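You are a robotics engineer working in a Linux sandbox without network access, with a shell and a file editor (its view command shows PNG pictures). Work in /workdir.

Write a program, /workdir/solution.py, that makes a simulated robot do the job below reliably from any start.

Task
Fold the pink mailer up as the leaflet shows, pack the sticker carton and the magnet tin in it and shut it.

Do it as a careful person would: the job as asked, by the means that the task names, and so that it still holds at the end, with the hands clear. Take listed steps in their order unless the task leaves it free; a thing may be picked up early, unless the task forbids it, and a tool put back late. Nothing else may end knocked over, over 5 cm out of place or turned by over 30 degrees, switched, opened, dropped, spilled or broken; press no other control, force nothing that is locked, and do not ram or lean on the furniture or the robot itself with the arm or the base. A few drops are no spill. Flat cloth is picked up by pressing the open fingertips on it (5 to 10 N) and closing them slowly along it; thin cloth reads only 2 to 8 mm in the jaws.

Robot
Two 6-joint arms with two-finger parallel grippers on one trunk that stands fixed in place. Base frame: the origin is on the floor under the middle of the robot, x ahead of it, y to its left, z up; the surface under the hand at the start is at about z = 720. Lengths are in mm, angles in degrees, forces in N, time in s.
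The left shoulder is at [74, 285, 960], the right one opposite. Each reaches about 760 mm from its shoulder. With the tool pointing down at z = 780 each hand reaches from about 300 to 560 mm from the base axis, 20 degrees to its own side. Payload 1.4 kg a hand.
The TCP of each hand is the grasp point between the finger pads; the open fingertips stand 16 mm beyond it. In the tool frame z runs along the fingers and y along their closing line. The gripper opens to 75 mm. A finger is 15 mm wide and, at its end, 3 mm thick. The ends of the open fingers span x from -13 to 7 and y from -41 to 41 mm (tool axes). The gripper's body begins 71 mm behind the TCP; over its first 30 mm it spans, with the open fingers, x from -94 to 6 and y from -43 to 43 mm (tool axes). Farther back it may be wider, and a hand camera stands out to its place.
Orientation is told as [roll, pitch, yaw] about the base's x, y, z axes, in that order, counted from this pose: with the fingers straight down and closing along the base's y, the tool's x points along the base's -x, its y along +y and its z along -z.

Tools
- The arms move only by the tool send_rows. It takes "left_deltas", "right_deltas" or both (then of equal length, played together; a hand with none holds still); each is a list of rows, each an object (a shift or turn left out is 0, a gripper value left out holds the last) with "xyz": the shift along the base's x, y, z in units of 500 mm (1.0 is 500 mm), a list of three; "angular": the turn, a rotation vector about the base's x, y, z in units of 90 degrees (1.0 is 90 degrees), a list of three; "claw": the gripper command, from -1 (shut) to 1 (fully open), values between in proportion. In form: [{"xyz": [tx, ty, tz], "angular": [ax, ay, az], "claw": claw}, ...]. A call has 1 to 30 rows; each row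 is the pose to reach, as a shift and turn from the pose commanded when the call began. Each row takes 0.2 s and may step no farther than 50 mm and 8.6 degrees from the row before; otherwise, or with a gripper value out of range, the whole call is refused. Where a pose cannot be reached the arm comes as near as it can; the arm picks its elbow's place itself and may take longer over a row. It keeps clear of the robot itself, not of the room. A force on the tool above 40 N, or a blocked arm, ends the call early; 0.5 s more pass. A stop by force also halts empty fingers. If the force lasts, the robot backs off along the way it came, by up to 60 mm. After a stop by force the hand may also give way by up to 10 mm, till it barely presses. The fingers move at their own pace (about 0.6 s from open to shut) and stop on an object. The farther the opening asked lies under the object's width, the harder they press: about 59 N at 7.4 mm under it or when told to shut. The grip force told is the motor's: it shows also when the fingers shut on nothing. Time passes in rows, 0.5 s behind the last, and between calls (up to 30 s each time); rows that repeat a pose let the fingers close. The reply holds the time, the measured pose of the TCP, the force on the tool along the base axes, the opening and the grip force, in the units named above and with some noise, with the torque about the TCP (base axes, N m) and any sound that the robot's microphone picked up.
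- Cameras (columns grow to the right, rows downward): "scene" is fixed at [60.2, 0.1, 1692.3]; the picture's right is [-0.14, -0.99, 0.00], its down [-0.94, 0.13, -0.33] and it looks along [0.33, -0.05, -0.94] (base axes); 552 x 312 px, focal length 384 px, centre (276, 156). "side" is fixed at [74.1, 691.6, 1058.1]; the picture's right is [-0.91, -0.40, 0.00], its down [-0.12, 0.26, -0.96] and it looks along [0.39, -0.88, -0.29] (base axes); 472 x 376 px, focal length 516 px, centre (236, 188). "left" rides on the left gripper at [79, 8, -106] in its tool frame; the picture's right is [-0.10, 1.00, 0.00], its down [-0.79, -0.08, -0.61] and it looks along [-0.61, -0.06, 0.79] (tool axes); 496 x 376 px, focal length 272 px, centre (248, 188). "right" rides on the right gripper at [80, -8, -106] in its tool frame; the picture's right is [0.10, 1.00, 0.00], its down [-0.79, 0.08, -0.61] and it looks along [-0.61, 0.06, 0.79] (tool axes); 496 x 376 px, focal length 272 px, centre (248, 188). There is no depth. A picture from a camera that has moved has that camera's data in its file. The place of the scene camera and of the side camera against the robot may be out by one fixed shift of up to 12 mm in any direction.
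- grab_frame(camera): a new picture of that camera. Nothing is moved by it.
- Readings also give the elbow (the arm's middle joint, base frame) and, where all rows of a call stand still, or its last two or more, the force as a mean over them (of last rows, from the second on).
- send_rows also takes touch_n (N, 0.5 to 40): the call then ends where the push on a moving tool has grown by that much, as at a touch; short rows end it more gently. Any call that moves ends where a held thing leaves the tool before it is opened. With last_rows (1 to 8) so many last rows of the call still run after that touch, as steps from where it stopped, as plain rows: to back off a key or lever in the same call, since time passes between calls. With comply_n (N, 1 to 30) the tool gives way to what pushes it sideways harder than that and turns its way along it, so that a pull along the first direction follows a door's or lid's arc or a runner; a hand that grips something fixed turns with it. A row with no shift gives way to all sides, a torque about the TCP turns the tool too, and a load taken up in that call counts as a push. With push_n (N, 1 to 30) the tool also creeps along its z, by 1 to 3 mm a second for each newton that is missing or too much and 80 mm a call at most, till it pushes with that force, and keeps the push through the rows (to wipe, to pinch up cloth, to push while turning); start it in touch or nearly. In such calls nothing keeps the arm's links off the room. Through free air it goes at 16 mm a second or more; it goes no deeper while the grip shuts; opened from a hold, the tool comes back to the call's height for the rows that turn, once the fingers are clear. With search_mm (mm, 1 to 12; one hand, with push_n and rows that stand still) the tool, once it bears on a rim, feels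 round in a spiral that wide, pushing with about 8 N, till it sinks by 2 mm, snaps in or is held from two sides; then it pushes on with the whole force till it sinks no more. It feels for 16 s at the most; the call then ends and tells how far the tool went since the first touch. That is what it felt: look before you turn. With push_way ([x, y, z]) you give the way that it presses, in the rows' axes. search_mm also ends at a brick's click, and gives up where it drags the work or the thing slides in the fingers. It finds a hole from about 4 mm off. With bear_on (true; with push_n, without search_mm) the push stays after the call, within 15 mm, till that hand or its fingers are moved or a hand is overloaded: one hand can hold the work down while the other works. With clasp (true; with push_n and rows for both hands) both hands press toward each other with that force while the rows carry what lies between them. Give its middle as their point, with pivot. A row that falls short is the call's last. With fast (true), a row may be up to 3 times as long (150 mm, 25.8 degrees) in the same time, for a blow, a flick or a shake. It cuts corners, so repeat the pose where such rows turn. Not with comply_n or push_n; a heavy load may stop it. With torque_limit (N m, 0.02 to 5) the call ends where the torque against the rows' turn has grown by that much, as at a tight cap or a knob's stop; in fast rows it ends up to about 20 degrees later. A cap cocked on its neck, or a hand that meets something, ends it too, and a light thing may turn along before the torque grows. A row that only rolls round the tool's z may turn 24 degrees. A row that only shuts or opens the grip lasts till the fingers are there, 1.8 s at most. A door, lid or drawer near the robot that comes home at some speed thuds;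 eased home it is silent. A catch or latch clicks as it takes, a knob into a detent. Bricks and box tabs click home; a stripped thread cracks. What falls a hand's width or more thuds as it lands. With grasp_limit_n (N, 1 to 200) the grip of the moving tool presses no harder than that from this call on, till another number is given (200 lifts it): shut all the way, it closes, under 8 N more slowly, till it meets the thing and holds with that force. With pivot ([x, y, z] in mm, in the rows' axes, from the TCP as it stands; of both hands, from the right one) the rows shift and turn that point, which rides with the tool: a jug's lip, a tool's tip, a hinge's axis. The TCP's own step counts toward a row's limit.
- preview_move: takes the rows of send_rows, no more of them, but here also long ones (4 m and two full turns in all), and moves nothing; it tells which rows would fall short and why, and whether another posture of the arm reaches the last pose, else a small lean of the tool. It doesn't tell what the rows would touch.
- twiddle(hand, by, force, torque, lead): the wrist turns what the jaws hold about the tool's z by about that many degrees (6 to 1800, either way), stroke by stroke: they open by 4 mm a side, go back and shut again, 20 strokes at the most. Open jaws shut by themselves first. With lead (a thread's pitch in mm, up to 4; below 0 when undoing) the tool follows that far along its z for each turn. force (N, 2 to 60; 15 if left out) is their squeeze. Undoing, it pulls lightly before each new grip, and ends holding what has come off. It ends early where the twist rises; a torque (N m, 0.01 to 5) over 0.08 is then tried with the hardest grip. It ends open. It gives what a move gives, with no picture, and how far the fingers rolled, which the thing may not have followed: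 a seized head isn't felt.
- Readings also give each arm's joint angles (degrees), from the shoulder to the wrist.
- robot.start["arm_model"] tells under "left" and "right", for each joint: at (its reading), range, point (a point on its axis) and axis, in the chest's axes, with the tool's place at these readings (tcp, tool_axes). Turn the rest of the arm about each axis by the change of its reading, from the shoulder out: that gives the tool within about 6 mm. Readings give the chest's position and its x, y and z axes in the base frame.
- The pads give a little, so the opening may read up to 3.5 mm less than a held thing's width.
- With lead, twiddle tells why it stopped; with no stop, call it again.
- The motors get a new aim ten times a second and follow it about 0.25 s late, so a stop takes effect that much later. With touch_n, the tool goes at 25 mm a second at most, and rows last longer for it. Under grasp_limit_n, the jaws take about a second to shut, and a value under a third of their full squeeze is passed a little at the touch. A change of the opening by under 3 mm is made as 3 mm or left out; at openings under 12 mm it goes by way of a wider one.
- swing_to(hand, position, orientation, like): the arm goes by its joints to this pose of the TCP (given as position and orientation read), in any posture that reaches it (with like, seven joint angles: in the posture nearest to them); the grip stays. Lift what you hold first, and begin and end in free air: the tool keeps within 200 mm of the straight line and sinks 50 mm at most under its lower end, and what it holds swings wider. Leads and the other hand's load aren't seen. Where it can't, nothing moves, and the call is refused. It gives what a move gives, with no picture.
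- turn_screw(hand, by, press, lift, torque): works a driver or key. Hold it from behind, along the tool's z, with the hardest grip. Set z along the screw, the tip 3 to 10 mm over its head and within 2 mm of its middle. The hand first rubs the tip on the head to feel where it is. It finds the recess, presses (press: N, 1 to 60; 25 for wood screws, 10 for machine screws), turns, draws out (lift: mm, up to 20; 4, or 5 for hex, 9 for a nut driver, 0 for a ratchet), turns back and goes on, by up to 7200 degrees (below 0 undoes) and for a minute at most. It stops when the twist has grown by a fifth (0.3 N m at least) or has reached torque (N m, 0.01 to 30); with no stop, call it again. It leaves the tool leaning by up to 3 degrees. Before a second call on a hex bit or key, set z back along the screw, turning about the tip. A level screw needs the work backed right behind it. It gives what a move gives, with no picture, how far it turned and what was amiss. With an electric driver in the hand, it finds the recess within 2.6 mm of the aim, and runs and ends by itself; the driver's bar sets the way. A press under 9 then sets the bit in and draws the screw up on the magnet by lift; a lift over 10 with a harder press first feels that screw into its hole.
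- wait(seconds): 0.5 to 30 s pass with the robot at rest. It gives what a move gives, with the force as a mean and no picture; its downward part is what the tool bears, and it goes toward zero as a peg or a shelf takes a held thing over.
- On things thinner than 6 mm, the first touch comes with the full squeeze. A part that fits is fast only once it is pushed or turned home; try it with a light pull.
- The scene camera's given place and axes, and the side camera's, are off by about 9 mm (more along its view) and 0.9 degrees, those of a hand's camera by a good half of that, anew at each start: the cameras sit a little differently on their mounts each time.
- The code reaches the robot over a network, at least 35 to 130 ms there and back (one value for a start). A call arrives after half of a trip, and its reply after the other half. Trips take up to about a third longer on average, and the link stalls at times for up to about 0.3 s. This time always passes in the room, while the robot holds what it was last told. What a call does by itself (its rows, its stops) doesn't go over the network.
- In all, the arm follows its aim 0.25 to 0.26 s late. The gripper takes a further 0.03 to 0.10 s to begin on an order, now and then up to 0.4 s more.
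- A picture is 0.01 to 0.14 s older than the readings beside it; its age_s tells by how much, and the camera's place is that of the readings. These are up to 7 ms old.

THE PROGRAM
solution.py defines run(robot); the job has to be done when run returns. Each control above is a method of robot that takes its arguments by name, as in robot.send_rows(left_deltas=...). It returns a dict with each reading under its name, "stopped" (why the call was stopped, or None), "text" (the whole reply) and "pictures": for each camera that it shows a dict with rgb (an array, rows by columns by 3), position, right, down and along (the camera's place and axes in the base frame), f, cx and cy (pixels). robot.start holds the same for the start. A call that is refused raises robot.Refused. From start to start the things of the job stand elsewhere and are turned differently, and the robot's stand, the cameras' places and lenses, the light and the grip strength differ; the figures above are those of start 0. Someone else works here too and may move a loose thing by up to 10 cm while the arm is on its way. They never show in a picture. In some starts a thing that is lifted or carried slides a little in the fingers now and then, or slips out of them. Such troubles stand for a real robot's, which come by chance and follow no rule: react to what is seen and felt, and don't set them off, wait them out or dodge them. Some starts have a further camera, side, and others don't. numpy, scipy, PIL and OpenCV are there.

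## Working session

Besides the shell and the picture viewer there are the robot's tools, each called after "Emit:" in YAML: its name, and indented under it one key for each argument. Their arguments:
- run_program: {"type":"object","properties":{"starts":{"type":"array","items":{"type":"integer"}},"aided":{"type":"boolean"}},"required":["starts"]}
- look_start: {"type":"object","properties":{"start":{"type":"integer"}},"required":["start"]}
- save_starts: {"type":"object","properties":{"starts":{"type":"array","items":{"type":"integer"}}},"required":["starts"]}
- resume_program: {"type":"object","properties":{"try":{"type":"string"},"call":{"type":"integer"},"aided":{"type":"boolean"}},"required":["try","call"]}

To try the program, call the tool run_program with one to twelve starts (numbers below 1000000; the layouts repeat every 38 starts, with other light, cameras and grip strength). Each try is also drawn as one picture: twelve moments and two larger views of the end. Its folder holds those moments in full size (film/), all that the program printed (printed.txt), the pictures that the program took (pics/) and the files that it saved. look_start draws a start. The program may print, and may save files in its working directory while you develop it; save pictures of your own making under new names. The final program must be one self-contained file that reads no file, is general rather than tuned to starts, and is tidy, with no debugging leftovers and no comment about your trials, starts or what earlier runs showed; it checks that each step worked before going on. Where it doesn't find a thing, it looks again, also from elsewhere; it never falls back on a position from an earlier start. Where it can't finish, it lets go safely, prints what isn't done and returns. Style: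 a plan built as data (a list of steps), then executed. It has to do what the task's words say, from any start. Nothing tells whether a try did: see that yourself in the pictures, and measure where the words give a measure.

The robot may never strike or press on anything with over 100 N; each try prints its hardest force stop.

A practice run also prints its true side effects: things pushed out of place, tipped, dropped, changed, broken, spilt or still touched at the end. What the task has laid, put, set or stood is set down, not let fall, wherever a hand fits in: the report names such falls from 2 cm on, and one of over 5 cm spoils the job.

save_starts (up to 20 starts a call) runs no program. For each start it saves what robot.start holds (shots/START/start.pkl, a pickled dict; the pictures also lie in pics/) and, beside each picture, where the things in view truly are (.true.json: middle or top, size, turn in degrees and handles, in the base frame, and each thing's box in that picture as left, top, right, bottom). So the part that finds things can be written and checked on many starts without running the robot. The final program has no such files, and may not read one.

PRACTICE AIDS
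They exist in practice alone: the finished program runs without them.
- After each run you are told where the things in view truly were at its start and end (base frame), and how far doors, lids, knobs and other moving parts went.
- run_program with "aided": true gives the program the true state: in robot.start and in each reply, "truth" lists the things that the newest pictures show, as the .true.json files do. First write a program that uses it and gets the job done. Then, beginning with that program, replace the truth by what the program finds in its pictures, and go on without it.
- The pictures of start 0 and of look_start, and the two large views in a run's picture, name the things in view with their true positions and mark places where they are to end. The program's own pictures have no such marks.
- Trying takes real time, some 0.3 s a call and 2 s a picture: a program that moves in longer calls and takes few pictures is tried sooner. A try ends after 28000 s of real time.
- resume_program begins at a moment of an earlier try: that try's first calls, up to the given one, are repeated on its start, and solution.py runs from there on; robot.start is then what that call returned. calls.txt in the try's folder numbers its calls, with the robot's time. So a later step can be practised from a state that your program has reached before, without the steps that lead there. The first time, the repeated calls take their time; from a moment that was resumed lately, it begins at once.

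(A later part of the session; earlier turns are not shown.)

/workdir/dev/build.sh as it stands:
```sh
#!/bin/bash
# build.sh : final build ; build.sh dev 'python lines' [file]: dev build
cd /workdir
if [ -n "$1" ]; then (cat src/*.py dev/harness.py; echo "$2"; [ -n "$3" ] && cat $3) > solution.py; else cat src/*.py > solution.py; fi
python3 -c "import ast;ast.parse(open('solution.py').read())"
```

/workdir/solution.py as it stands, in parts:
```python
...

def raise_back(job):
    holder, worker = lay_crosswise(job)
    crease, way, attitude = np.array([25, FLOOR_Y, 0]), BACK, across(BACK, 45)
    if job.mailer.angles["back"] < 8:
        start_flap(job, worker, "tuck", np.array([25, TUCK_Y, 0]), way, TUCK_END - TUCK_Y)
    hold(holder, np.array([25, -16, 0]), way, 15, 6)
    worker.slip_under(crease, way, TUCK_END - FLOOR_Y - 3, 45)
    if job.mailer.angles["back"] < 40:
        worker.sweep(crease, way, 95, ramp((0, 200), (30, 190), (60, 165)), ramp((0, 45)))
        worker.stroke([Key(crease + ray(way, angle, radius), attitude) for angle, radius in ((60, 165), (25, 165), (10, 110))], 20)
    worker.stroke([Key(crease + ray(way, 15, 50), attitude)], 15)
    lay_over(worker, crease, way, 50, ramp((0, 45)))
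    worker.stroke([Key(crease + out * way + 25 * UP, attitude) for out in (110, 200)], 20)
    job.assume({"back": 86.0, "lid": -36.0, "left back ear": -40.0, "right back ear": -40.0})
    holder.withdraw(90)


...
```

Emit:
run_program:
  starts: [206,208,349,316]
  aided: true

```text
start 206: the program ran to its end; ended at 275 s after 212 calls; force stops 0; side effects: none; picture: runs/091_start206/film.png
truly, at the start (base frame, mm): pink mailer middle [382.0, 79.0, 721.0], turned -129.0 degrees; sticker carton middle [449.0, 383.0, 728.0], turned 168.0 degrees; pink mailer inside top [385.0, 77.0, 723.0], turned -129.0 degrees; magnet tin middle [425.0, -301.0, 728.0], turned 123.0 degrees; pink mailer right inner wall middle [265.0, -68.0, 721.0], turned to 0.0 degrees (shut 90.0, open 0.0); pink mailer right back ear middle [377.0, -64.0, 721.0], turned to 0.0 degrees (shut 90.0, open 0.0); pink mailer right wall top middle [285.0, -43.0, 721.0], turned to 0.0 degrees (shut 90.0, open 0.0); pink mailer right outer wall middle [305.0, -17.0, 721.0], turned to -0.0 degrees (shut 90.0, open 0.0); pink mailer front wall middle [315.0, 132.0, 721.0], turned to 0.0 degrees (shut 90.0, open 0.0); pink mailer right lid wing middle [451.0, -109.0, 721.0], turned to 0.0 degrees (shut 90.0, open 0.0); pink mailer left front ear middle [387.0, 222.0, 721.0], turned to -0.0 degrees (shut 90.0, open 0.0); pink mailer right front ear middle [244.0, 42.0, 721.0], turned to -0.0 degrees (shut 90.0, open 0.0); pink mailer back wall middle [449.0, 25.0, 721.0], turned to -0.0 degrees (shut 90.0, open 0.0); pink mailer left outer wall middle [458.0, 175.0, 721.0], turned to -0.0 degrees (shut 90.0, open 0.0); pink mailer left wall top middle [479.0, 201.0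, 721.0], turned to 0.0 degrees (shut 90.0, open 0.0); pink mailer lid middle [515.0, -27.0, 721.0], turned to -0.0 degrees (shut 90.0, open 0.0)
truly, at the end (base frame, mm): pink mailer middle [411.0, 36.0, 721.0], turned -177.0 degrees; sticker carton middle [449.0, 383.0, 728.0], turned 168.0 degrees; pink mailer inside top [411.0, 32.0, 723.0], turned -177.0 degrees; magnet tin middle [436.0, -386.0, 728.0], turned 123.0 degrees; pink mailer right lid wing middle [313.0, -69.0, 822.0], turned to 0.1 degrees (shut 90.0, open 0.0); pink mailer tuck flap middle [419.0, -111.0, 886.0], turned to 12.1 degrees (shut 90.0, open 0.0); pink mailer lid middle [416.0, -62.0, 822.0], turned to -35.9 degrees (shut 90.0, open 0.0); pink mailer right front ear middle [298.0, 102.0, 750.0], turned to -41.5 degrees (shut 90.0, open 0.0); pink mailer front wall middle [408.0, 92.0, 751.0], turned to 89.9 degrees (shut 90.0, open 0.0); pink mailer right back ear middle [306.0, -45.0, 748.0], turned to -38.4 degrees (shut 90.0, open 0.0); pink mailer left front ear middle [515.0, 115.0, 750.0], turned to -41.5 degrees (shut 90.0, open 0.0); pink mailer right outer wall middle [288.0, 29.0, 722.0], turned to 0.0 degrees (shut 90.0, open 0.0); pink mailer back wall middle [414.0, -24.0, 751.0], turned to 84.8 degrees (shut 90.0, open 0.0); pink mailer right wall top middle [255.0, 27.0, 722.0], turned to -0.0 degrees (shut 90.0, open 0.0); pink mailer right inner wall middle [223.0, 25.0, 722.0], turned to -0.0 degrees (shut 90.0, open 0.0); pink mailer left lid wing middle [520.0, -57.0, 822.0], turned to 0.0 degrees (shut 90.0, open 0.0)
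truly, parts that move: pink mailer right inner wall turns from 90 (shut) to 0 (open) degrees: 0 at the start, 0 to 0 on the way, -0 at the end; pink mailer right back ear turns from 90 (shut) to 0 (open) degrees: 0 at the start, -76.4 to 0 on the way, -38.4 at the end; pink mailer right wall top turns from 90 (shut) to 0 (open) degrees: 0 at the start, 0 to 0 on the way, -0 at the end; pink mailer right outer wall turns from 90 (shut) to 0 (open) degrees: -0 at the start, -0 to 0.1 on the way, 0 at the end; pink mailer front wall turns from 90 (shut) to 0 (open) degrees: 0 at the start, 0 to 161.3 on the way, 89.9 at the end; pink mailer right lid wing turns from 90 (shut) to 0 (open) degrees: 0 at the start, 0 to 0.1 on the way, 0.1 at the end; pink mailer left front ear turns from 90 (shut) to 0 (open) degrees: -0 at the start, -78.9 to -0 on the way, -41.5 at the end; pink mailer right front ear turns from 90 (shut) to 0 (open) degrees: -0 at the start, -78.9 to -0 on the way, -41.5 at the end
end 4 (410,37,-176) err(-1,1,1) front=89 back=85 lid=-36 tuck=12 lfe=-40 lbe=-39 rfe=-44 rbe=-37 real 306s

start 208: the program ran to its end; ended at 303 s after 235 calls; force stops 0; side effects: none; picture: runs/091_start208/film.png
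truly, at the start (base frame, mm): pink mailer middle [396.0, -197.0, 721.0], turned -84.0 degrees; sticker carton middle [503.0, 193.0, 728.0], turned 121.0 degrees; pink mailer inside top [400.0, -197.0, 723.0], turned -84.0 degrees; magnet tin middle [531.0, -442.0, 728.0], turned -14.0 degrees; pink mailer right front ear middle [323.0, -320.0, 721.0], turned to -0.0 degrees (shut 90.0, open 0.0); pink mailer right inner wall middle [414.0, -385.0, 721.0], turned to 0.0 degrees (shut 90.0, open 0.0); pink mailer right wall top middle [411.0, -352.0, 721.0], turned to 0.0 degrees (shut 90.0, open 0.0); pink mailer right outer wall middle [408.0, -320.0, 721.0], turned to -0.0 degrees (shut 90.0, open 0.0); pink mailer right back ear middle [491.0, -303.0, 721.0], turned to 0.0 degrees (shut 90.0, open 0.0); pink mailer front wall middle [311.0, -206.0, 721.0], turned to 0.0 degrees (shut 90.0, open 0.0); pink mailer back wall middle [482.0, -189.0, 721.0], turned to -0.0 degrees (shut 90.0, open 0.0); pink mailer right lid wing middle [576.0, -284.0, 721.0], turned to 0.0 degrees (shut 90.0, open 0.0); pink mailer left front ear middle [301.0, -91.0, 721.0], turned to -0.0 degrees (shut 90.0, open 0.0); pink mailer lid middle [566.0, -181.0, 721.0], turned to -0.0 degrees (shut 90.0, open 0.0); pink mailer left outer wall middle [384.0, -75.0, 721.0], turned to -0.0 degrees (shut 90.0, open 0.0); pink mailer left back ear middle [469.0, -75.0, 721.0], turned to 0.0 degrees (shut 90.0, open 0.0)
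truly, at the end (base frame, mm): pink mailer middle [408.0, -35.0, 721.0], turned -1.0 degrees; sticker carton middle [439.0, 380.0, 728.0], turned -180.0 degrees; pink mailer inside top [408.0, -31.0, 723.0], turned -1.0 degrees; magnet tin middle [531.0, -442.0, 728.0], turned -14.0 degrees; pink mailer left lid wing middle [306.0, 64.0, 823.0], turned to 0.1 degrees (shut 90.0, open 0.0); pink mailer tuck flap middle [411.0, 110.0, 886.0], turned to 10.6 degrees (shut 90.0, open 0.0); pink mailer left back ear middle [300.0, 41.0, 748.0], turned to -37.9 degrees (shut 90.0, open 0.0); pink mailer left front ear middle [298.0, -107.0, 749.0], turned to -42.2 degrees (shut 90.0, open 0.0); pink mailer lid middle [410.0, 62.0, 822.0], turned to -35.3 degrees (shut 90.0, open 0.0); pink mailer front wall middle [407.0, -93.0, 751.0], turned to 87.9 degrees (shut 90.0, open 0.0); pink mailer left wall top middle [252.0, -32.0, 722.0], turned to 0.0 degrees (shut 90.0, open 0.0); pink mailer left inner wall middle [220.0, -32.0, 721.0], turned to -0.0 degrees (shut 90.0, open 0.0); pink mailer left outer wall middle [285.0, -33.0, 722.0], turned to 0.0 degrees (shut 90.0, open 0.0); pink mailer back wall middle [409.0, 24.0, 751.0], turned to 85.0 degrees (shut 90.0, open 0.0); pink mailer right front ear middle [515.0, -111.0, 749.0], turned to -42.2 degrees (shut 90.0, open 0.0); pink mailer right lid wing middle [513.0, 61.0, 823.0], turned to 0.0 degrees (shut 90.0, open 0.0)
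truly, parts that move: pink mailer right front ear turns from 90 (shut) to 0 (open) degrees: -0 at the start, -78.9 to 0.1 on the way, -42.2 at the end; pink mailer right inner wall turns from 90 (shut) to 0 (open) degrees: 0 at the start, 0 to 0 on the way, -0 at the end; pink mailer right wall top turns from 90 (shut) to 0 (open) degrees: 0 at the start, 0 to 0.2 on the way, 0.1 at the end; pink mailer right outer wall turns from 90 (shut) to 0 (open) degrees: -0 at the start, -0 to -0 on the way, 0 at the end; pink mailer right back ear turns from 90 (shut) to 0 (open) degrees: 0 at the start, -76.1 to 0.1 on the way, -37.9 at the end; pink mailer front wall turns from 90 (shut) to 0 (open) degrees: 0 at the start, 0 to 161.7 on the way, 87.9 at the end; pink mailer back wall turns from 90 (shut) to 0 (open) degrees: -0 at the start, -0 to 160.6 on the way, 85 at the end; pink mailer right lid wing turns from 90 (shut) to 0 (open) degrees: 0 at the start, 0 to 0 on the way, 0 at the end
end 4 (409,-35,-2) err(1,-0,-1) front=87 back=84 lid=-34 tuck=10 lfe=-43 lbe=-38 rfe=-42 rbe=-38 real 336s

start 349: the program ran to its end; ended at 293 s after 217 calls; force stops 0; side effects: none; picture: runs/091_start349/film.png
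truly, at the start (base frame, mm): pink mailer middle [372.0, 89.0, 721.0], turned -128.0 degrees; sticker carton middle [451.0, 390.0, 728.0], turned -57.0 degrees; pink mailer inside top [375.0, 87.0, 723.0], turned -128.0 degrees; magnet tin middle [468.0, -251.0, 728.0], turned 146.0 degrees; pink mailer right back ear middle [368.0, -53.0, 721.0], turned to 0.0 degrees (shut 90.0, open 0.0); pink mailer right wall top middle [276.0, -33.0, 721.0], turned to 0.0 degrees (shut 90.0, open 0.0); pink mailer right outer wall middle [296.0, -7.0, 721.0], turned to -0.0 degrees (shut 90.0, open 0.0); pink mailer right inner wall middle [256.0, -59.0, 721.0], turned to 0.0 degrees (shut 90.0, open 0.0); pink mailer right lid wing middle [443.0, -98.0, 721.0], turned to 0.0 degrees (shut 90.0, open 0.0); pink mailer left front ear middle [376.0, 232.0, 721.0], turned to -0.0 degrees (shut 90.0, open 0.0); pink mailer right front ear middle [234.0, 51.0, 721.0], turned to -0.0 degrees (shut 90.0, open 0.0); pink mailer back wall middle [440.0, 36.0, 721.0], turned to -0.0 degrees (shut 90.0, open 0.0); pink mailer front wall middle [304.0, 142.0, 721.0], turned to 0.0 degrees (shut 90.0, open 0.0); pink mailer lid middle [506.0, -16.0, 721.0], turned to -0.0 degrees (shut 90.0, open 0.0); pink mailer left outer wall middle [448.0, 186.0, 721.0], turned to -0.0 degrees (shut 90.0, open 0.0); pink mailer left wall top middle [468.0, 212.0, 721.0], turned to 0.0 degrees (shut 90.0, open 0.0)
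truly, at the end (base frame, mm): pink mailer middle [408.0, 40.0, 721.0], turned -176.0 degrees; sticker carton middle [451.0, 390.0, 728.0], turned -57.0 degrees; pink mailer inside top [409.0, 36.0, 723.0], turned -176.0 degrees; magnet tin middle [440.0, -381.0, 728.0], turned 145.0 degrees; pink mailer right lid wing middle [311.0, -61.0, 823.0], turned to 0.1 degrees (shut 90.0, open 0.0); pink mailer tuck flap middle [417.0, -103.0, 887.0], turned to 11.5 degrees (shut 90.0, open 0.0); pink mailer right front ear middle [296.0, 107.0, 750.0], turned to -42.5 degrees (shut 90.0, open 0.0); pink mailer front wall middle [405.0, 97.0, 751.0], turned to 89.5 degrees (shut 90.0, open 0.0); pink mailer lid middle [414.0, -54.0, 822.0], turned to -38.0 degrees (shut 90.0, open 0.0); pink mailer right back ear middle [304.0, -40.0, 749.0], turned to -40.7 degrees (shut 90.0, open 0.0); pink mailer right outer wall middle [286.0, 33.0, 722.0], turned to 0.0 degrees (shut 90.0, open 0.0); pink mailer left front ear middle [512.0, 120.0, 750.0], turned to -42.5 degrees (shut 90.0, open 0.0); pink mailer back wall middle [412.0, -18.0, 751.0], turned to 87.5 degrees (shut 90.0, open 0.0); pink mailer right wall top middle [253.0, 31.0, 722.0], turned to -0.0 degrees (shut 90.0, open 0.0); pink mailer right inner wall middle [221.0, 29.0, 722.0], turned to -0.0 degrees (shut 90.0, open 0.0); pink mailer left lid wing middle [518.0, -49.0, 823.0], turned to 0.0 degrees (shut 90.0, open 0.0)
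truly, parts that move: pink mailer right back ear turns from 90 (shut) to 0 (open) degrees: 0 at the start, -78.5 to 0 on the way, -40.7 at the end; pink mailer right wall top turns from 90 (shut) to 0 (open) degrees: 0 at the start, 0 to 0 on the way, -0 at the end; pink mailer right outer wall turns from 90 (shut) to 0 (open) degrees: -0 at the start, -0 to 0.1 on the way, 0 at the end; pink mailer right inner wall turns from 90 (shut) to 0 (open) degrees: 0 at the start, 0 to 0 on the way, -0 at the end; pink mailer right lid wing turns from 90 (shut) to 0 (open) degrees: 0 at the start, -0.1 to 0.1 on the way, 0.1 at the end; pink mailer left front ear turns from 90 (shut) to 0 (open) degrees: -0 at the start, -78.9 to -0 on the way, -42.5 at the end; pink mailer right front ear turns from 90 (shut) to 0 (open) degrees: -0 at the start, -78.9 to -0 on the way, -42.5 at the end; pink mailer back wall turns from 90 (shut) to 0 (open) degrees: -0 at the start, -0 to 161.2 on the way, 87.5 at the end
end 4 (408,40,-176) err(-0,-0,-0) front=89 back=87 lid=-37 tuck=11 lfe=-42 lbe=-40 rfe=-43 rbe=-41 real 321s

start 316: the program ran to its end; ended at 295 s after 220 calls; force stops 0; side effects: none; picture: runs/091_start316/film.png
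truly, at the start (base frame, mm): pink mailer middle [402.0, -155.0, 721.0], turned -159.0 degrees; sticker carton middle [423.0, 110.0, 728.0], turned 94.0 degrees; pink mailer inside top [404.0, -159.0, 723.0], turned -159.0 degrees; magnet tin middle [431.0, -500.0, 728.0], turned 9.0 degrees; pink mailer right front ear middle [265.0, -116.0, 721.0], turned to -0.0 degrees (shut 90.0, open 0.0); pink mailer front wall middle [372.0, -75.0, 721.0], turned to 0.0 degrees (shut 90.0, open 0.0); pink mailer right outer wall middle [287.0, -199.0, 721.0], turned to -0.0 degrees (shut 90.0, open 0.0); pink mailer left front ear middle [480.0, -35.0, 721.0], turned to -0.0 degrees (shut 90.0, open 0.0); pink mailer right wall top middle [256.0, -210.0, 721.0], turned to -0.0 degrees (shut 90.0, open 0.0); pink mailer right inner wall middle [226.0, -222.0, 721.0], turned to -0.0 degrees (shut 90.0, open 0.0); pink mailer left outer wall middle [517.0, -111.0, 721.0], turned to -0.0 degrees (shut 90.0, open 0.0); pink mailer right back ear middle [325.0, -275.0, 721.0], turned to 0.0 degrees (shut 90.0, open 0.0); pink mailer back wall middle [433.0, -235.0, 721.0], turned to -0.0 degrees (shut 90.0, open 0.0); pink mailer left wall top middle [548.0, -100.0, 721.0], turned to 0.0 degrees (shut 90.0, open 0.0); pink mailer left inner wall middle [578.0, -88.0, 721.0], turned to 0.0 degrees (shut 90.0, open 0.0); pink mailer right lid wing middle [366.0, -352.0, 721.0], turned to 0.0 degrees (shut 90.0, open 0.0)
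truly, at the end (base frame, mm): pink mailer middle [407.0, 35.0, 721.0], turned -179.0 degrees; sticker carton middle [441.0, 386.0, 728.0], turned 180.0 degrees; pink mailer inside top [407.0, 31.0, 723.0], turned -179.0 degrees; magnet tin middle [431.0, -500.0, 728.0], turned 9.0 degrees; pink mailer right lid wing middle [305.0, -65.0, 823.0], turned to 0.1 degrees (shut 90.0, open 0.0); pink mailer tuck flap middle [409.0, -111.0, 887.0], turned to 11.8 degrees (shut 90.0, open 0.0); pink mailer right back ear middle [298.0, -41.0, 748.0], turned to -37.9 degrees (shut 90.0, open 0.0); pink mailer lid middle [408.0, -63.0, 822.0], turned to -34.4 degrees (shut 90.0, open 0.0); pink mailer right front ear middle [295.0, 105.0, 749.0], turned to -33.6 degrees (shut 90.0, open 0.0); pink mailer front wall middle [406.0, 93.0, 751.0], turned to 87.2 degrees (shut 90.0, open 0.0); pink mailer right wall top middle [251.0, 32.0, 722.0], turned to -0.0 degrees (shut 90.0, open 0.0); pink mailer right inner wall middle [219.0, 32.0, 721.0], turned to -0.0 degrees (shut 90.0, open 0.0); pink mailer right outer wall middle [284.0, 33.0, 722.0], turned to 0.0 degrees (shut 90.0, open 0.0); pink mailer back wall middle [408.0, -25.0, 751.0], turned to 84.0 degrees (shut 90.0, open 0.0); pink mailer left front ear middle [516.0, 108.0, 749.0], turned to -33.6 degrees (shut 90.0, open 0.0); pink mailer left lid wing middle [512.0, -62.0, 823.0], turned to 0.0 degrees (shut 90.0, open 0.0)
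truly, parts that move: pink mailer right front ear turns from 90 (shut) to 0 (open) degrees: -0 at the start, -63.7 to -0 on the way, -33.6 at the end; pink mailer front wall turns from 90 (shut) to 0 (open) degrees: 0 at the start, -0.1 to 157.2 on the way, 87.2 at the end; pink mailer right outer wall turns from 90 (shut) to 0 (open) degrees: -0 at the start, -0 to -0 on the way, 0 at the end; pink mailer left front ear turns from 90 (shut) to 0 (open) degrees: -0 at the start, -63.7 to -0 on the way, -33.6 at the end; pink mailer right wall top turns from 90 (shut) to 0 (open) degrees: -0 at the start, -0 to -0 on the way, -0 at the end; pink mailer right inner wall turns from 90 (shut) to 0 (open) degrees: -0 at the start, -0 to -0 on the way, -0 at the end; pink mailer left outer wall turns from 90 (shut) to 0 (open) degrees: -0 at the start, -0 to -0 on the way, 0 at the end; pink mailer right back ear turns from 90 (shut) to 0 (open) degrees: 0 at the start, -75.8 to 0 on the way, -37.9 at the end
end 4 (408,33,-179) err(1,-2,-0) front=87 back=83 lid=-33 tuck=11 lfe=-33 lbe=-38 rfe=-34 rbe=-37 real 318s
```

```bash
cd /workdir && cp final_085.py solution.py && for f in runs/091*/log.txt; do echo -n "${f:5:3}/${f:14:3} "; awk '/#### raise the back wall try 1/,/STEP 4/' $f | grep -B1 -A1 -m1 " raise_back " | sed 's/ w0//; s/^ *[0-9]* //; s/raise_back //; s/sweep //; s/back=/b/; s/lid=/l/; s/tuck=/t/; s/ | / /' | tr '\n' '>' | cut -c1-175; grep "^STEP 4" $f | cut -c1-150; done; grep -c "leant\|stopped" runs/091*/log.txt
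```

```text
091/206 r(26,40,165.8) F(-0,-3,-0) b88>r(27,165,16.5) F(-0,-0,0) b38 l4>r(21,108,14.8) F(0,-2,-2) b51>
STEP 4 @155 raise the back wall: ok x1 (410,37,-176) err(-1,1,1) front=89 back=85 lid=-36 tuck=12 lfe=-40 lbe=-39 rfe=-44 rbe=-37 
091/208 l(-27,39,171.8) F(0,-2,-1) b86>l(-27,167,16.2) F(0,-1,-0) b37 l3>l(-26,107,14.5) F(0,-1,-1) b51>
STEP 4 @177 raise the back wall: ok x1 (409,-35,-2) err(1,-0,-1) front=87 back=84 lid=-34 tuck=10 lfe=-43 lbe=-38 rfe=-42 rbe=-38 
091/316 r(27,33,170.4) F(-0,-2,-1) b90>r(28,166,18.5) F(-0,-1,-0) b38 l4>r(24,107,16.8) F(-0,-2,-2) b51>
STEP 4 @161 raise the back wall: ok x1 (408,33,-179) err(1,-2,-0) front=87 back=83 lid=-33 tuck=11 lfe=-33 lbe=-38 rfe=-34 rbe=-37 
091/349 r(27,43,167.1) F(-0,-2,-1) b89 l10>r(25,165,18.3) F(-0,0,-0) b38 l1>r(23,106,16.0) F(0,-1,-1) b53>
STEP 4 @156 raise the back wall: ok x1 (408,40,-176) err(-0,-0,-0) front=89 back=87 lid=-37 tuck=11 lfe=-42 lbe=-40 rfe=-43 rbe=-41 
runs/091_start206/log.txt:0
runs/091_start208/log.txt:0
runs/091_start316/log.txt:0
runs/091_start349/log.txt:0
```

```bash
cd /workdir && dev/build.sh && cp solution.py final_092.py && diff final_085.py solution.py | grep -c '^>'
```

```text
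5
```

Emit:
run_program:
  starts: [381,384,387,390,393,396,399,402,405,408,411,414]
  aided: false

```text
start 381: the program ran to its end; ended at 1016 s after 722 calls; force stops 0; side effects: none; picture: runs/092_start381/film.png
truly, at the start (base frame, mm): pink mailer middle [293.0, -98.0, 721.0], turned -81.0 degrees; sticker carton middle [384.0, 206.0, 728.0], turned -19.0 degrees; pink mailer inside top [297.0, -97.0, 723.0], turned -81.0 degrees; magnet tin middle [385.0, -393.0, 728.0], turned 109.0 degrees; pink mailer left wall top middle [268.0, 56.0, 721.0], turned to 0.0 degrees (shut 90.0, open 0.0); pink mailer left outer wall middle [273.0, 23.0, 721.0], turned to -0.0 degrees (shut 90.0, open 0.0); pink mailer right inner wall middle [323.0, -284.0, 721.0], turned to 0.0 degrees (shut 90.0, open 0.0); pink mailer right wall top middle [318.0, -252.0, 721.0], turned to 0.0 degrees (shut 90.0, open 0.0); pink mailer left inner wall middle [263.0, 88.0, 721.0], turned to 0.0 degrees (shut 90.0, open 0.0); pink mailer right outer wall middle [313.0, -219.0, 721.0], turned to -0.0 degrees (shut 90.0, open 0.0); pink mailer left back ear middle [358.0, 29.0, 721.0], turned to 0.0 degrees (shut 90.0, open 0.0); pink mailer right back ear middle [395.0, -198.0, 721.0], turned to 0.0 degrees (shut 90.0, open 0.0); pink mailer left front ear middle [191.0, 2.0, 721.0], turned to -0.0 degrees (shut 90.0, open 0.0); pink mailer right front ear middle [228.0, -225.0, 721.0], turned to -0.0 degrees (shut 90.0, open 0.0); pink mailer left lid wing middle [446.0, 32.0, 721.0], turned to 0.0 degrees (shut 90.0, open 0.0); pink mailer back wall middle [378.0, -84.0, 721.0], turned to -0.0 degrees (shut 90.0, open 0.0)
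truly, at the end (base frame, mm): pink mailer middle [411.0, -9.0, 721.0], turned -115.0 degrees; sticker carton middle [426.0, 12.0, 731.0], turned -25.0 degrees; pink mailer inside top [414.0, -10.0, 723.0], turned -115.0 degrees; magnet tin middle [400.0, -46.0, 731.0], turned 175.0 degrees; pink mailer right wall top middle [372.0, -90.0, 780.0], turned to 92.4 degrees (shut 90.0, open 0.0); pink mailer right outer wall middle [371.0, -93.0, 751.0], turned to 89.5 degrees (shut 90.0, open 0.0); pink mailer right back ear middle [401.0, -103.0, 749.0], turned to 89.5 degrees (shut 90.0, open 0.0); pink mailer right inner wall middle [374.0, -87.0, 751.0], turned to 86.9 degrees (shut 90.0, open 0.0); pink mailer right lid wing middle [377.0, -82.0, 757.0], turned to 92.9 degrees (shut 90.0, open 0.0); pink mailer right front ear middle [344.0, -77.0, 750.0], turned to 89.5 degrees (shut 90.0, open 0.0); pink mailer left front ear middle [420.0, 87.0, 750.0], turned to 89.5 degrees (shut 90.0, open 0.0); pink mailer left wall top middle [449.0, 73.0, 780.0], turned to 93.4 degrees (shut 90.0, open 0.0); pink mailer left outer wall middle [451.0, 76.0, 751.0], turned to 89.5 degrees (shut 90.0, open 0.0); pink mailer left inner wall middle [448.0, 70.0, 751.0], turned to 85.9 degrees (shut 90.0, open 0.0); pink mailer left lid wing middle [446.0, 65.0, 757.0], turned to 89.7 degrees (shut 90.0, open 0.0); pink mailer left back ear middle [477.0, 60.0, 749.0], turned to 89.5 degrees (shut 90.0, open 0.0)
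truly, parts that move: pink mailer left wall top turns from 90 (shut) to 0 (open) degrees: 0 at the start, 0 to 98.9 on the way, 93.4 at the end; pink mailer left outer wall turns from 90 (shut) to 0 (open) degrees: -0 at the start, -0 to 90.4 on the way, 89.5 at the end; pink mailer right inner wall turns from 90 (shut) to 0 (open) degrees: 0 at the start, 0 to 109.9 on the way, 86.9 at the end; pink mailer right wall top turns from 90 (shut) to 0 (open) degrees: 0 at the start, 0 to 98.7 on the way, 92.4 at the end; pink mailer left inner wall turns from 90 (shut) to 0 (open) degrees: 0 at the start, 0 to 107.4 on the way, 85.9 at the end; pink mailer right outer wall turns from 90 (shut) to 0 (open) degrees: -0 at the start, -0 to 90.4 on the way, 89.5 at the end; pink mailer left back ear turns from 90 (shut) to 0 (open) degrees: 0 at the start, -41.5 to 160.5 on the way, 89.5 at the end; pink mailer right back ear turns from 90 (shut) to 0 (open) degrees: 0 at the start, -41.5 to 168.2 on the way, 89.5 at the end
The mailer is folded, packed and shut.

start 384: the program ran to its end; ended at 1166 s after 790 calls; force stops 1, the hardest at 40 N; side effects: none; picture: runs/092_start384/film.png
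truly, at the start (base frame, mm): pink mailer middle [465.0, -100.0, 721.0], turned -89.0 degrees; sticker carton middle [568.0, 277.0, 728.0], turned 136.0 degrees; pink mailer inside top [469.0, -100.0, 723.0], turned -89.0 degrees; magnet tin middle [574.0, -318.0, 728.0], turned 6.0 degrees; pink mailer left front ear middle [378.0, 13.0, 721.0], turned to -0.0 degrees (shut 90.0, open 0.0); pink mailer left inner wall middle [462.0, 88.0, 721.0], turned to 0.0 degrees (shut 90.0, open 0.0); pink mailer left wall top middle [462.0, 56.0, 721.0], turned to 0.0 degrees (shut 90.0, open 0.0); pink mailer left outer wall middle [463.0, 23.0, 721.0], turned to -0.0 degrees (shut 90.0, open 0.0); pink mailer front wall middle [379.0, -102.0, 721.0], turned to 0.0 degrees (shut 90.0, open 0.0); pink mailer left back ear middle [548.0, 16.0, 721.0], turned to 0.0 degrees (shut 90.0, open 0.0); pink mailer right inner wall middle [469.0, -288.0, 721.0], turned to 0.0 degrees (shut 90.0, open 0.0); pink mailer right front ear middle [383.0, -217.0, 721.0], turned to -0.0 degrees (shut 90.0, open 0.0); pink mailer back wall middle [551.0, -98.0, 721.0], turned to -0.0 degrees (shut 90.0, open 0.0); pink mailer right wall top middle [468.0, -256.0, 721.0], turned to 0.0 degrees (shut 90.0, open 0.0); pink mailer left lid wing middle [634.0, 7.0, 721.0], turned to 0.0 degrees (shut 90.0, open 0.0); pink mailer right outer wall middle [468.0, -223.0, 721.0], turned to -0.0 degrees (shut 90.0, open 0.0)
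truly, at the end (base frame, mm): pink mailer middle [409.0, -12.0, 721.0], turned -115.0 degrees; sticker carton middle [424.0, 7.0, 731.0], turned 155.0 degrees; pink mailer inside top [412.0, -13.0, 723.0], turned -115.0 degrees; magnet tin middle [395.0, -51.0, 731.0], turned 71.0 degrees; pink mailer right wall top middle [370.0, -93.0, 781.0], turned to 88.6 degrees (shut 90.0, open 0.0); pink mailer right outer wall middle [368.0, -96.0, 751.0], turned to 89.5 degrees (shut 90.0, open 0.0); pink mailer right back ear middle [398.0, -106.0, 749.0], turned to 89.5 degrees (shut 90.0, open 0.0); pink mailer right inner wall middle [371.0, -90.0, 752.0], turned to 90.7 degrees (shut 90.0, open 0.0); pink mailer right lid wing middle [374.0, -85.0, 757.0], turned to 92.5 degrees (shut 90.0, open 0.0); pink mailer right front ear middle [341.0, -79.0, 750.0], turned to 89.5 degrees (shut 90.0, open 0.0); pink mailer left front ear middle [418.0, 83.0, 750.0], turned to 89.5 degrees (shut 90.0, open 0.0); pink mailer left wall top middle [447.0, 70.0, 780.0], turned to 92.8 degrees (shut 90.0, open 0.0); pink mailer left outer wall middle [449.0, 73.0, 751.0], turned to 89.5 degrees (shut 90.0, open 0.0); pink mailer left inner wall middle [446.0, 66.0, 751.0], turned to 86.5 degrees (shut 90.0, open 0.0); pink mailer left lid wing middle [444.0, 62.0, 757.0], turned to 90.9 degrees (shut 90.0, open 0.0); pink mailer lid middle [409.0, -12.0, 778.0], turned to 91.3 degrees (shut 90.0, open 0.0)
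truly, parts that move: pink mailer left front ear turns from 90 (shut) to 0 (open) degrees: -0 at the start, -78.6 to 172 on the way, 89.5 at the end; pink mailer left inner wall turns from 90 (shut) to 0 (open) degrees: 0 at the start, 0 to 105.6 on the way, 86.5 at the end; pink mailer left wall top turns from 90 (shut) to 0 (open) degrees: 0 at the start, 0 to 98.9 on the way, 92.8 at the end; pink mailer left outer wall turns from 90 (shut) to 0 (open) degrees: -0 at the start, -0.2 to 90.4 on the way, 89.5 at the end; pink mailer front wall turns from 90 (shut) to 0 (open) degrees: 0 at the start, 0 to 161.2 on the way, 89.3 at the end; pink mailer left back ear turns from 90 (shut) to 0 (open) degrees: 0 at the start, -76.7 to 158.4 on the way, 89.5 at the end; pink mailer right inner wall turns from 90 (shut) to 0 (open) degrees: 0 at the start, 0 to 109.9 on the way, 90.7 at the end; pink mailer right front ear turns from 90 (shut) to 0 (open) degrees: -0 at the start, -78.6 to 169.4 on the way, 89.5 at the end
Trying to raise the front wall: the right hand was stopped
The mailer is folded, packed and shut.

start 387: the program ran to its end; ended at 1022 s after 715 calls; force stops 0; side effects: none; picture: runs/092_start387/film.png
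truly, at the start (base frame, mm): pink mailer middle [372.0, 89.0, 721.0], turned -128.0 degrees; sticker carton middle [451.0, 390.0, 728.0], turned -57.0 degrees; pink mailer inside top [375.0, 87.0, 723.0], turned -128.0 degrees; magnet tin middle [467.0, -251.0, 728.0], turned 146.0 degrees; pink mailer left front ear middle [376.0, 232.0, 721.0], turned to -0.0 degrees (shut 90.0, open 0.0); pink mailer front wall middle [304.0, 142.0, 721.0], turned to 0.0 degrees (shut 90.0, open 0.0); pink mailer left outer wall middle [448.0, 186.0, 721.0], turned to -0.0 degrees (shut 90.0, open 0.0); pink mailer left wall top middle [468.0, 212.0, 721.0], turned to 0.0 degrees (shut 90.0, open 0.0); pink mailer left inner wall middle [488.0, 238.0, 721.0], turned to 0.0 degrees (shut 90.0, open 0.0); pink mailer left back ear middle [509.0, 128.0, 721.0], turned to 0.0 degrees (shut 90.0, open 0.0); pink mailer right inner wall middle [256.0, -59.0, 721.0], turned to 0.0 degrees (shut 90.0, open 0.0); pink mailer right wall top middle [276.0, -33.0, 721.0], turned to 0.0 degrees (shut 90.0, open 0.0); pink mailer right front ear middle [234.0, 51.0, 721.0], turned to -0.0 degrees (shut 90.0, open 0.0); pink mailer back wall middle [440.0, 36.0, 721.0], turned to -0.0 degrees (shut 90.0, open 0.0); pink mailer right outer wall middle [296.0, -8.0, 721.0], turned to -0.0 degrees (shut 90.0, open 0.0); pink mailer right back ear middle [368.0, -53.0, 721.0], turned to 0.0 degrees (shut 90.0, open 0.0)
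truly, at the end (base frame, mm): pink mailer middle [408.0, -11.0, 721.0], turned -115.0 degrees; sticker carton middle [421.0, 8.0, 731.0], turned -25.0 degrees; pink mailer inside top [411.0, -13.0, 723.0], turned -115.0 degrees; magnet tin middle [393.0, -49.0, 731.0], turned -149.0 degrees; pink mailer right wall top middle [369.0, -93.0, 781.0], turned to 89.5 degrees (shut 90.0, open 0.0); pink mailer right outer wall middle [368.0, -96.0, 751.0], turned to 89.5 degrees (shut 90.0, open 0.0); pink mailer right back ear middle [398.0, -106.0, 749.0], turned to 89.5 degrees (shut 90.0, open 0.0); pink mailer right inner wall middle [371.0, -90.0, 752.0], turned to 89.8 degrees (shut 90.0, open 0.0); pink mailer right lid wing middle [374.0, -86.0, 756.0], turned to 89.8 degrees (shut 90.0, open 0.0); pink mailer right front ear middle [341.0, -80.0, 750.0], turned to 89.5 degrees (shut 90.0, open 0.0); pink mailer left front ear middle [417.0, 84.0, 750.0], turned to 89.5 degrees (shut 90.0, open 0.0); pink mailer left wall top middle [446.0, 70.0, 780.0], turned to 93.1 degrees (shut 90.0, open 0.0); pink mailer left outer wall middle [447.0, 73.0, 751.0], turned to 89.5 degrees (shut 90.0, open 0.0); pink mailer left inner wall middle [444.0, 67.0, 751.0], turned to 86.2 degrees (shut 90.0, open 0.0); pink mailer left lid wing middle [443.0, 62.0, 757.0], turned to 92.5 degrees (shut 90.0, open 0.0); pink mailer lid middle [408.0, -12.0, 778.0], turned to 91.5 degrees (shut 90.0, open 0.0)
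truly, parts that move: pink mailer left front ear turns from 90 (shut) to 0 (open) degrees: -0 at the start, -77.7 to 168.7 on the way, 89.5 at the end; pink mailer front wall turns from 90 (shut) to 0 (open) degrees: 0 at the start, 0 to 161 on the way, 89.5 at the end; pink mailer left outer wall turns from 90 (shut) to 0 (open) degrees: -0 at the start, -0 to 90.4 on the way, 89.5 at the end; pink mailer left wall top turns from 90 (shut) to 0 (open) degrees: 0 at the start, 0 to 99.5 on the way, 93.1 at the end; pink mailer left inner wall turns from 90 (shut) to 0 (open) degrees: 0 at the start, 0 to 107.4 on the way, 86.2 at the end; pink mailer left back ear turns from 90 (shut) to 0 (open) degrees: 0 at the start, -77.9 to 162.9 on the way, 89.5 at the end; pink mailer right inner wall turns from 90 (shut) to 0 (open) degrees: 0 at the start, 0 to 102.9 on the way, 89.8 at the end; pink mailer right wall top turns from 90 (shut) to 0 (open) degrees: 0 at the start, 0 to 98.9 on the way, 89.5 at the end
The mailer is folded, packed and shut.

start 390: the program ran to its end; ended at 1103 s after 760 calls; force stops 0; side effects: none; picture: runs/092_start390/film.png
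truly, at the start (base frame, mm): pink mailer middle [448.0, -149.0, 721.0], turned -99.0 degrees; sticker carton middle [526.0, 188.0, 728.0], turned -135.0 degrees; pink mailer inside top [452.0, -150.0, 723.0], turned -99.0 degrees; magnet tin middle [517.0, -401.0, 728.0], turned 94.0 degrees; pink mailer right inner wall middle [419.0, -335.0, 721.0], turned to 0.0 degrees (shut 90.0, open 0.0); pink mailer right front ear middle [346.0, -249.0, 721.0], turned to -0.0 degrees (shut 90.0, open 0.0); pink mailer right wall top middle [424.0, -303.0, 721.0], turned to 0.0 degrees (shut 90.0, open 0.0); pink mailer right outer wall middle [429.0, -271.0, 721.0], turned to -0.0 degrees (shut 90.0, open 0.0)
truly, at the end (base frame, mm): pink mailer middle [408.0, -10.0, 721.0], turned -115.0 degrees; sticker carton middle [424.0, 10.0, 731.0], turned 156.0 degrees; pink mailer inside top [411.0, -12.0, 723.0], turned -115.0 degrees; magnet tin middle [395.0, -47.0, 731.0], turned 158.0 degrees; pink mailer right wall top middle [370.0, -92.0, 780.0], turned to 92.9 degrees (shut 90.0, open 0.0); pink mailer right outer wall middle [369.0, -95.0, 751.0], turned to 89.5 degrees (shut 90.0, open 0.0); pink mailer right back ear middle [398.0, -105.0, 749.0], turned to 89.5 degrees (shut 90.0, open 0.0); pink mailer right inner wall middle [372.0, -88.0, 751.0], turned to 86.4 degrees (shut 90.0, open 0.0); pink mailer right lid wing middle [374.0, -85.0, 756.0], turned to 90.6 degrees (shut 90.0, open 0.0); pink mailer right front ear middle [341.0, -79.0, 750.0], turned to 89.5 degrees (shut 90.0, open 0.0); pink mailer left front ear middle [416.0, 85.0, 750.0], turned to 89.5 degrees (shut 90.0, open 0.0); pink mailer left wall top middle [445.0, 72.0, 781.0],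 turned to 88.8 degrees (shut 90.0, open 0.0); pink mailer left outer wall middle [447.0, 75.0, 751.0], turned to 89.5 degrees (shut 90.0, open 0.0); pink mailer left inner wall middle [444.0, 69.0, 752.0], turned to 90.5 degrees (shut 90.0, open 0.0); pink mailer left lid wing middle [443.0, 65.0, 757.0], turned to 89.0 degrees (shut 90.0, open 0.0); pink mailer lid middle [408.0, -10.0, 778.0], turned to 91.4 degrees (shut 90.0, open 0.0)
truly, parts that move: pink mailer right inner wall turns from 90 (shut) to 0 (open) degrees: 0 at the start, 0 to 110.6 on the way, 86.4 at the end; pink mailer right front ear turns from 90 (shut) to 0 (open) degrees: -0 at the start, -76.8 to 170.5 on the way, 89.5 at the end; pink mailer right wall top turns from 90 (shut) to 0 (open) degrees: 0 at the start, 0 to 99.5 on the way, 92.9 at the end; pink mailer right outer wall turns from 90 (shut) to 0 (open) degrees: -0 at the start, -0 to 90.4 on the way, 89.5 at the end; pink mailer left inner wall turns from 90 (shut) to 0 (open) degrees: 0 at the start, 0 to 108.3 on the way, 90.5 at the end; pink mailer right back ear turns from 90 (shut) to 0 (open) degrees: 0 at the start, -78.7 to 170.6 on the way, 89.5 at the end; pink mailer front wall turns from 90 (shut) to 0 (open) degrees: 0 at the start, 0 to 160.8 on the way, 89.4 at the end; pink mailer back wall turns from 90 (shut) to 0 (open) degrees: -0 at the start, -0 to 161.3 on the way, 91 at the end
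Trying to put the carton out of the way: the carton has been moved
The mailer is folded, packed and shut.

start 393: the program ran to its end; ended at 1021 s after 724 calls; force stops 0; side effects: none; picture: runs/092_start393/film.png
truly, at the start (base frame, mm): pink mailer middle [293.0, -42.0, 721.0], turned -68.0 degrees; sticker carton middle [366.0, 340.0, 728.0], turned 18.0 degrees; pink mailer inside top [297.0, -41.0, 723.0], turned -68.0 degrees; magnet tin middle [387.0, -345.0, 728.0], turned -61.0 degrees; pink mailer left lid wing middle [413.0, 118.0, 721.0], turned to 0.0 degrees (shut 90.0, open 0.0); pink mailer left back ear middle [329.0, 96.0, 721.0], turned to 0.0 degrees (shut 90.0, open 0.0); pink mailer left wall top middle [235.0, 102.0, 721.0], turned to 0.0 degrees (shut 90.0, open 0.0); pink mailer left inner wall middle [223.0, 132.0, 721.0], turned to 0.0 degrees (shut 90.0, open 0.0); pink mailer left outer wall middle [247.0, 72.0, 721.0], turned to -0.0 degrees (shut 90.0, open 0.0); pink mailer lid middle [451.0, 22.0, 721.0], turned to -0.0 degrees (shut 90.0, open 0.0); pink mailer back wall middle [373.0, -10.0, 721.0], turned to -0.0 degrees (shut 90.0, open 0.0); pink mailer right outer wall middle [339.0, -156.0, 721.0], turned to -0.0 degrees (shut 90.0, open 0.0); pink mailer right front ear middle [258.0, -180.0, 721.0], turned to -0.0 degrees (shut 90.0, open 0.0); pink mailer tuck flap middle [526.0, 52.0, 721.0], turned to 0.0 degrees (shut 90.0, open 0.0); pink mailer right wall top middle [352.0, -187.0, 721.0], turned to 0.0 degrees (shut 90.0, open 0.0); pink mailer right inner wall middle [364.0, -217.0, 721.0], turned to 0.0 degrees (shut 90.0, open 0.0)
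truly, at the end (base frame, mm): pink mailer middle [407.0, -13.0, 721.0], turned -115.0 degrees; sticker carton middle [431.0, 0.0, 731.0], turned -25.0 degrees; pink mailer inside top [411.0, -15.0, 723.0], turned -115.0 degrees; magnet tin middle [396.0, -51.0, 731.0], turned 2.0 degrees; pink mailer right wall top middle [369.0, -95.0, 780.0], turned to 90.5 degrees (shut 90.0, open 0.0); pink mailer right outer wall middle [367.0, -98.0, 751.0], turned to 89.5 degrees (shut 90.0, open 0.0); pink mailer right back ear middle [397.0, -108.0, 749.0], turned to 89.5 degrees (shut 90.0, open 0.0); pink mailer right inner wall middle [370.0, -91.0, 751.0], turned to 88.8 degrees (shut 90.0, open 0.0); pink mailer right lid wing middle [373.0, -88.0, 756.0], turned to 90.2 degrees (shut 90.0, open 0.0); pink mailer right front ear middle [340.0, -81.0, 750.0], turned to 89.5 degrees (shut 90.0, open 0.0); pink mailer left front ear middle [417.0, 82.0, 750.0], turned to 89.5 degrees (shut 90.0, open 0.0); pink mailer left wall top middle [446.0, 68.0, 780.0], turned to 93.3 degrees (shut 90.0, open 0.0); pink mailer left outer wall middle [448.0, 71.0, 751.0], turned to 89.5 degrees (shut 90.0, open 0.0); pink mailer left inner wall middle [444.0, 65.0, 751.0], turned to 86.0 degrees (shut 90.0, open 0.0); pink mailer left lid wing middle [443.0, 60.0, 757.0], turned to 91.0 degrees (shut 90.0, open 0.0); pink mailer lid middle [408.0, -14.0, 778.0], turned to 91.3 degrees (shut 90.0, open 0.0)
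truly, parts that move: pink mailer left lid wing turns from 90 (shut) to 0 (open) degrees: 0 at the start, 0 to 172 on the way, 91 at the end; pink mailer left back ear turns from 90 (shut) to 0 (open) degrees: 0 at the start, -77.8 to 160.9 on the way, 89.5 at the end; pink mailer left wall top turns from 90 (shut) to 0 (open) degrees: 0 at the start, 0 to 99.4 on the way, 93.3 at the end; pink mailer left inner wall turns from 90 (shut) to 0 (open) degrees: 0 at the start, 0 to 106.8 on the way, 86 at the end; pink mailer left outer wall turns from 90 (shut) to 0 (open) degrees: -0 at the start, -0 to 90.4 on the way, 89.5 at the end; pink mailer lid turns from 90 (shut) to 0 (open) degrees: -0 at the start, -73.8 to 91.3 on the way, 91.3 at the end; pink mailer back wall turns from 90 (shut) to 0 (open) degrees: -0 at the start, -0 to 161 on the way, 91.1 at the end; pink mailer right outer wall turns from 90 (shut) to 0 (open) degrees: -0 at the start, -0 to 90.4 on the way, 89.5 at the end
The mailer is folded, packed and shut.

start 396: the program ran to its end; ended at 1081 s after 706 calls; force stops 0; side effects: none; picture: runs/092_start396/film.png
truly, at the start (base frame, mm): pink mailer middle [382.0, 79.0, 721.0], turned -129.0 degrees; sticker carton middle [449.0, 383.0, 728.0], turned 168.0 degrees; pink mailer inside top [385.0, 77.0, 723.0], turned -129.0 degrees; magnet tin middle [425.0, -301.0, 728.0], turned 123.0 degrees; pink mailer right back ear middle [377.0, -64.0, 721.0], turned to 0.0 degrees (shut 90.0, open 0.0); pink mailer right wall top middle [285.0, -43.0, 721.0], turned to 0.0 degrees (shut 90.0, open 0.0); pink mailer right inner wall middle [265.0, -68.0, 721.0], turned to 0.0 degrees (shut 90.0, open 0.0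); pink mailer right outer wall middle [305.0, -17.0, 721.0], turned to -0.0 degrees (shut 90.0, open 0.0); pink mailer left front ear middle [387.0, 222.0, 721.0], turned to -0.0 degrees (shut 90.0, open 0.0); pink mailer front wall middle [315.0, 132.0, 721.0], turned to 0.0 degrees (shut 90.0, open 0.0); pink mailer right lid wing middle [451.0, -109.0, 721.0], turned to 0.0 degrees (shut 90.0, open 0.0); pink mailer left outer wall middle [458.0, 175.0, 721.0], turned to -0.0 degrees (shut 90.0, open 0.0); pink mailer right front ear middle [244.0, 42.0, 721.0], turned to -0.0 degrees (shut 90.0, open 0.0); pink mailer left wall top middle [479.0, 201.0, 721.0], turned to 0.0 degrees (shut 90.0, open 0.0); pink mailer back wall middle [449.0, 25.0, 721.0], turned to -0.0 degrees (shut 90.0, open 0.0); pink mailer left inner wall middle [499.0, 226.0, 721.0], turned to 0.0 degrees (shut 90.0, open 0.0)
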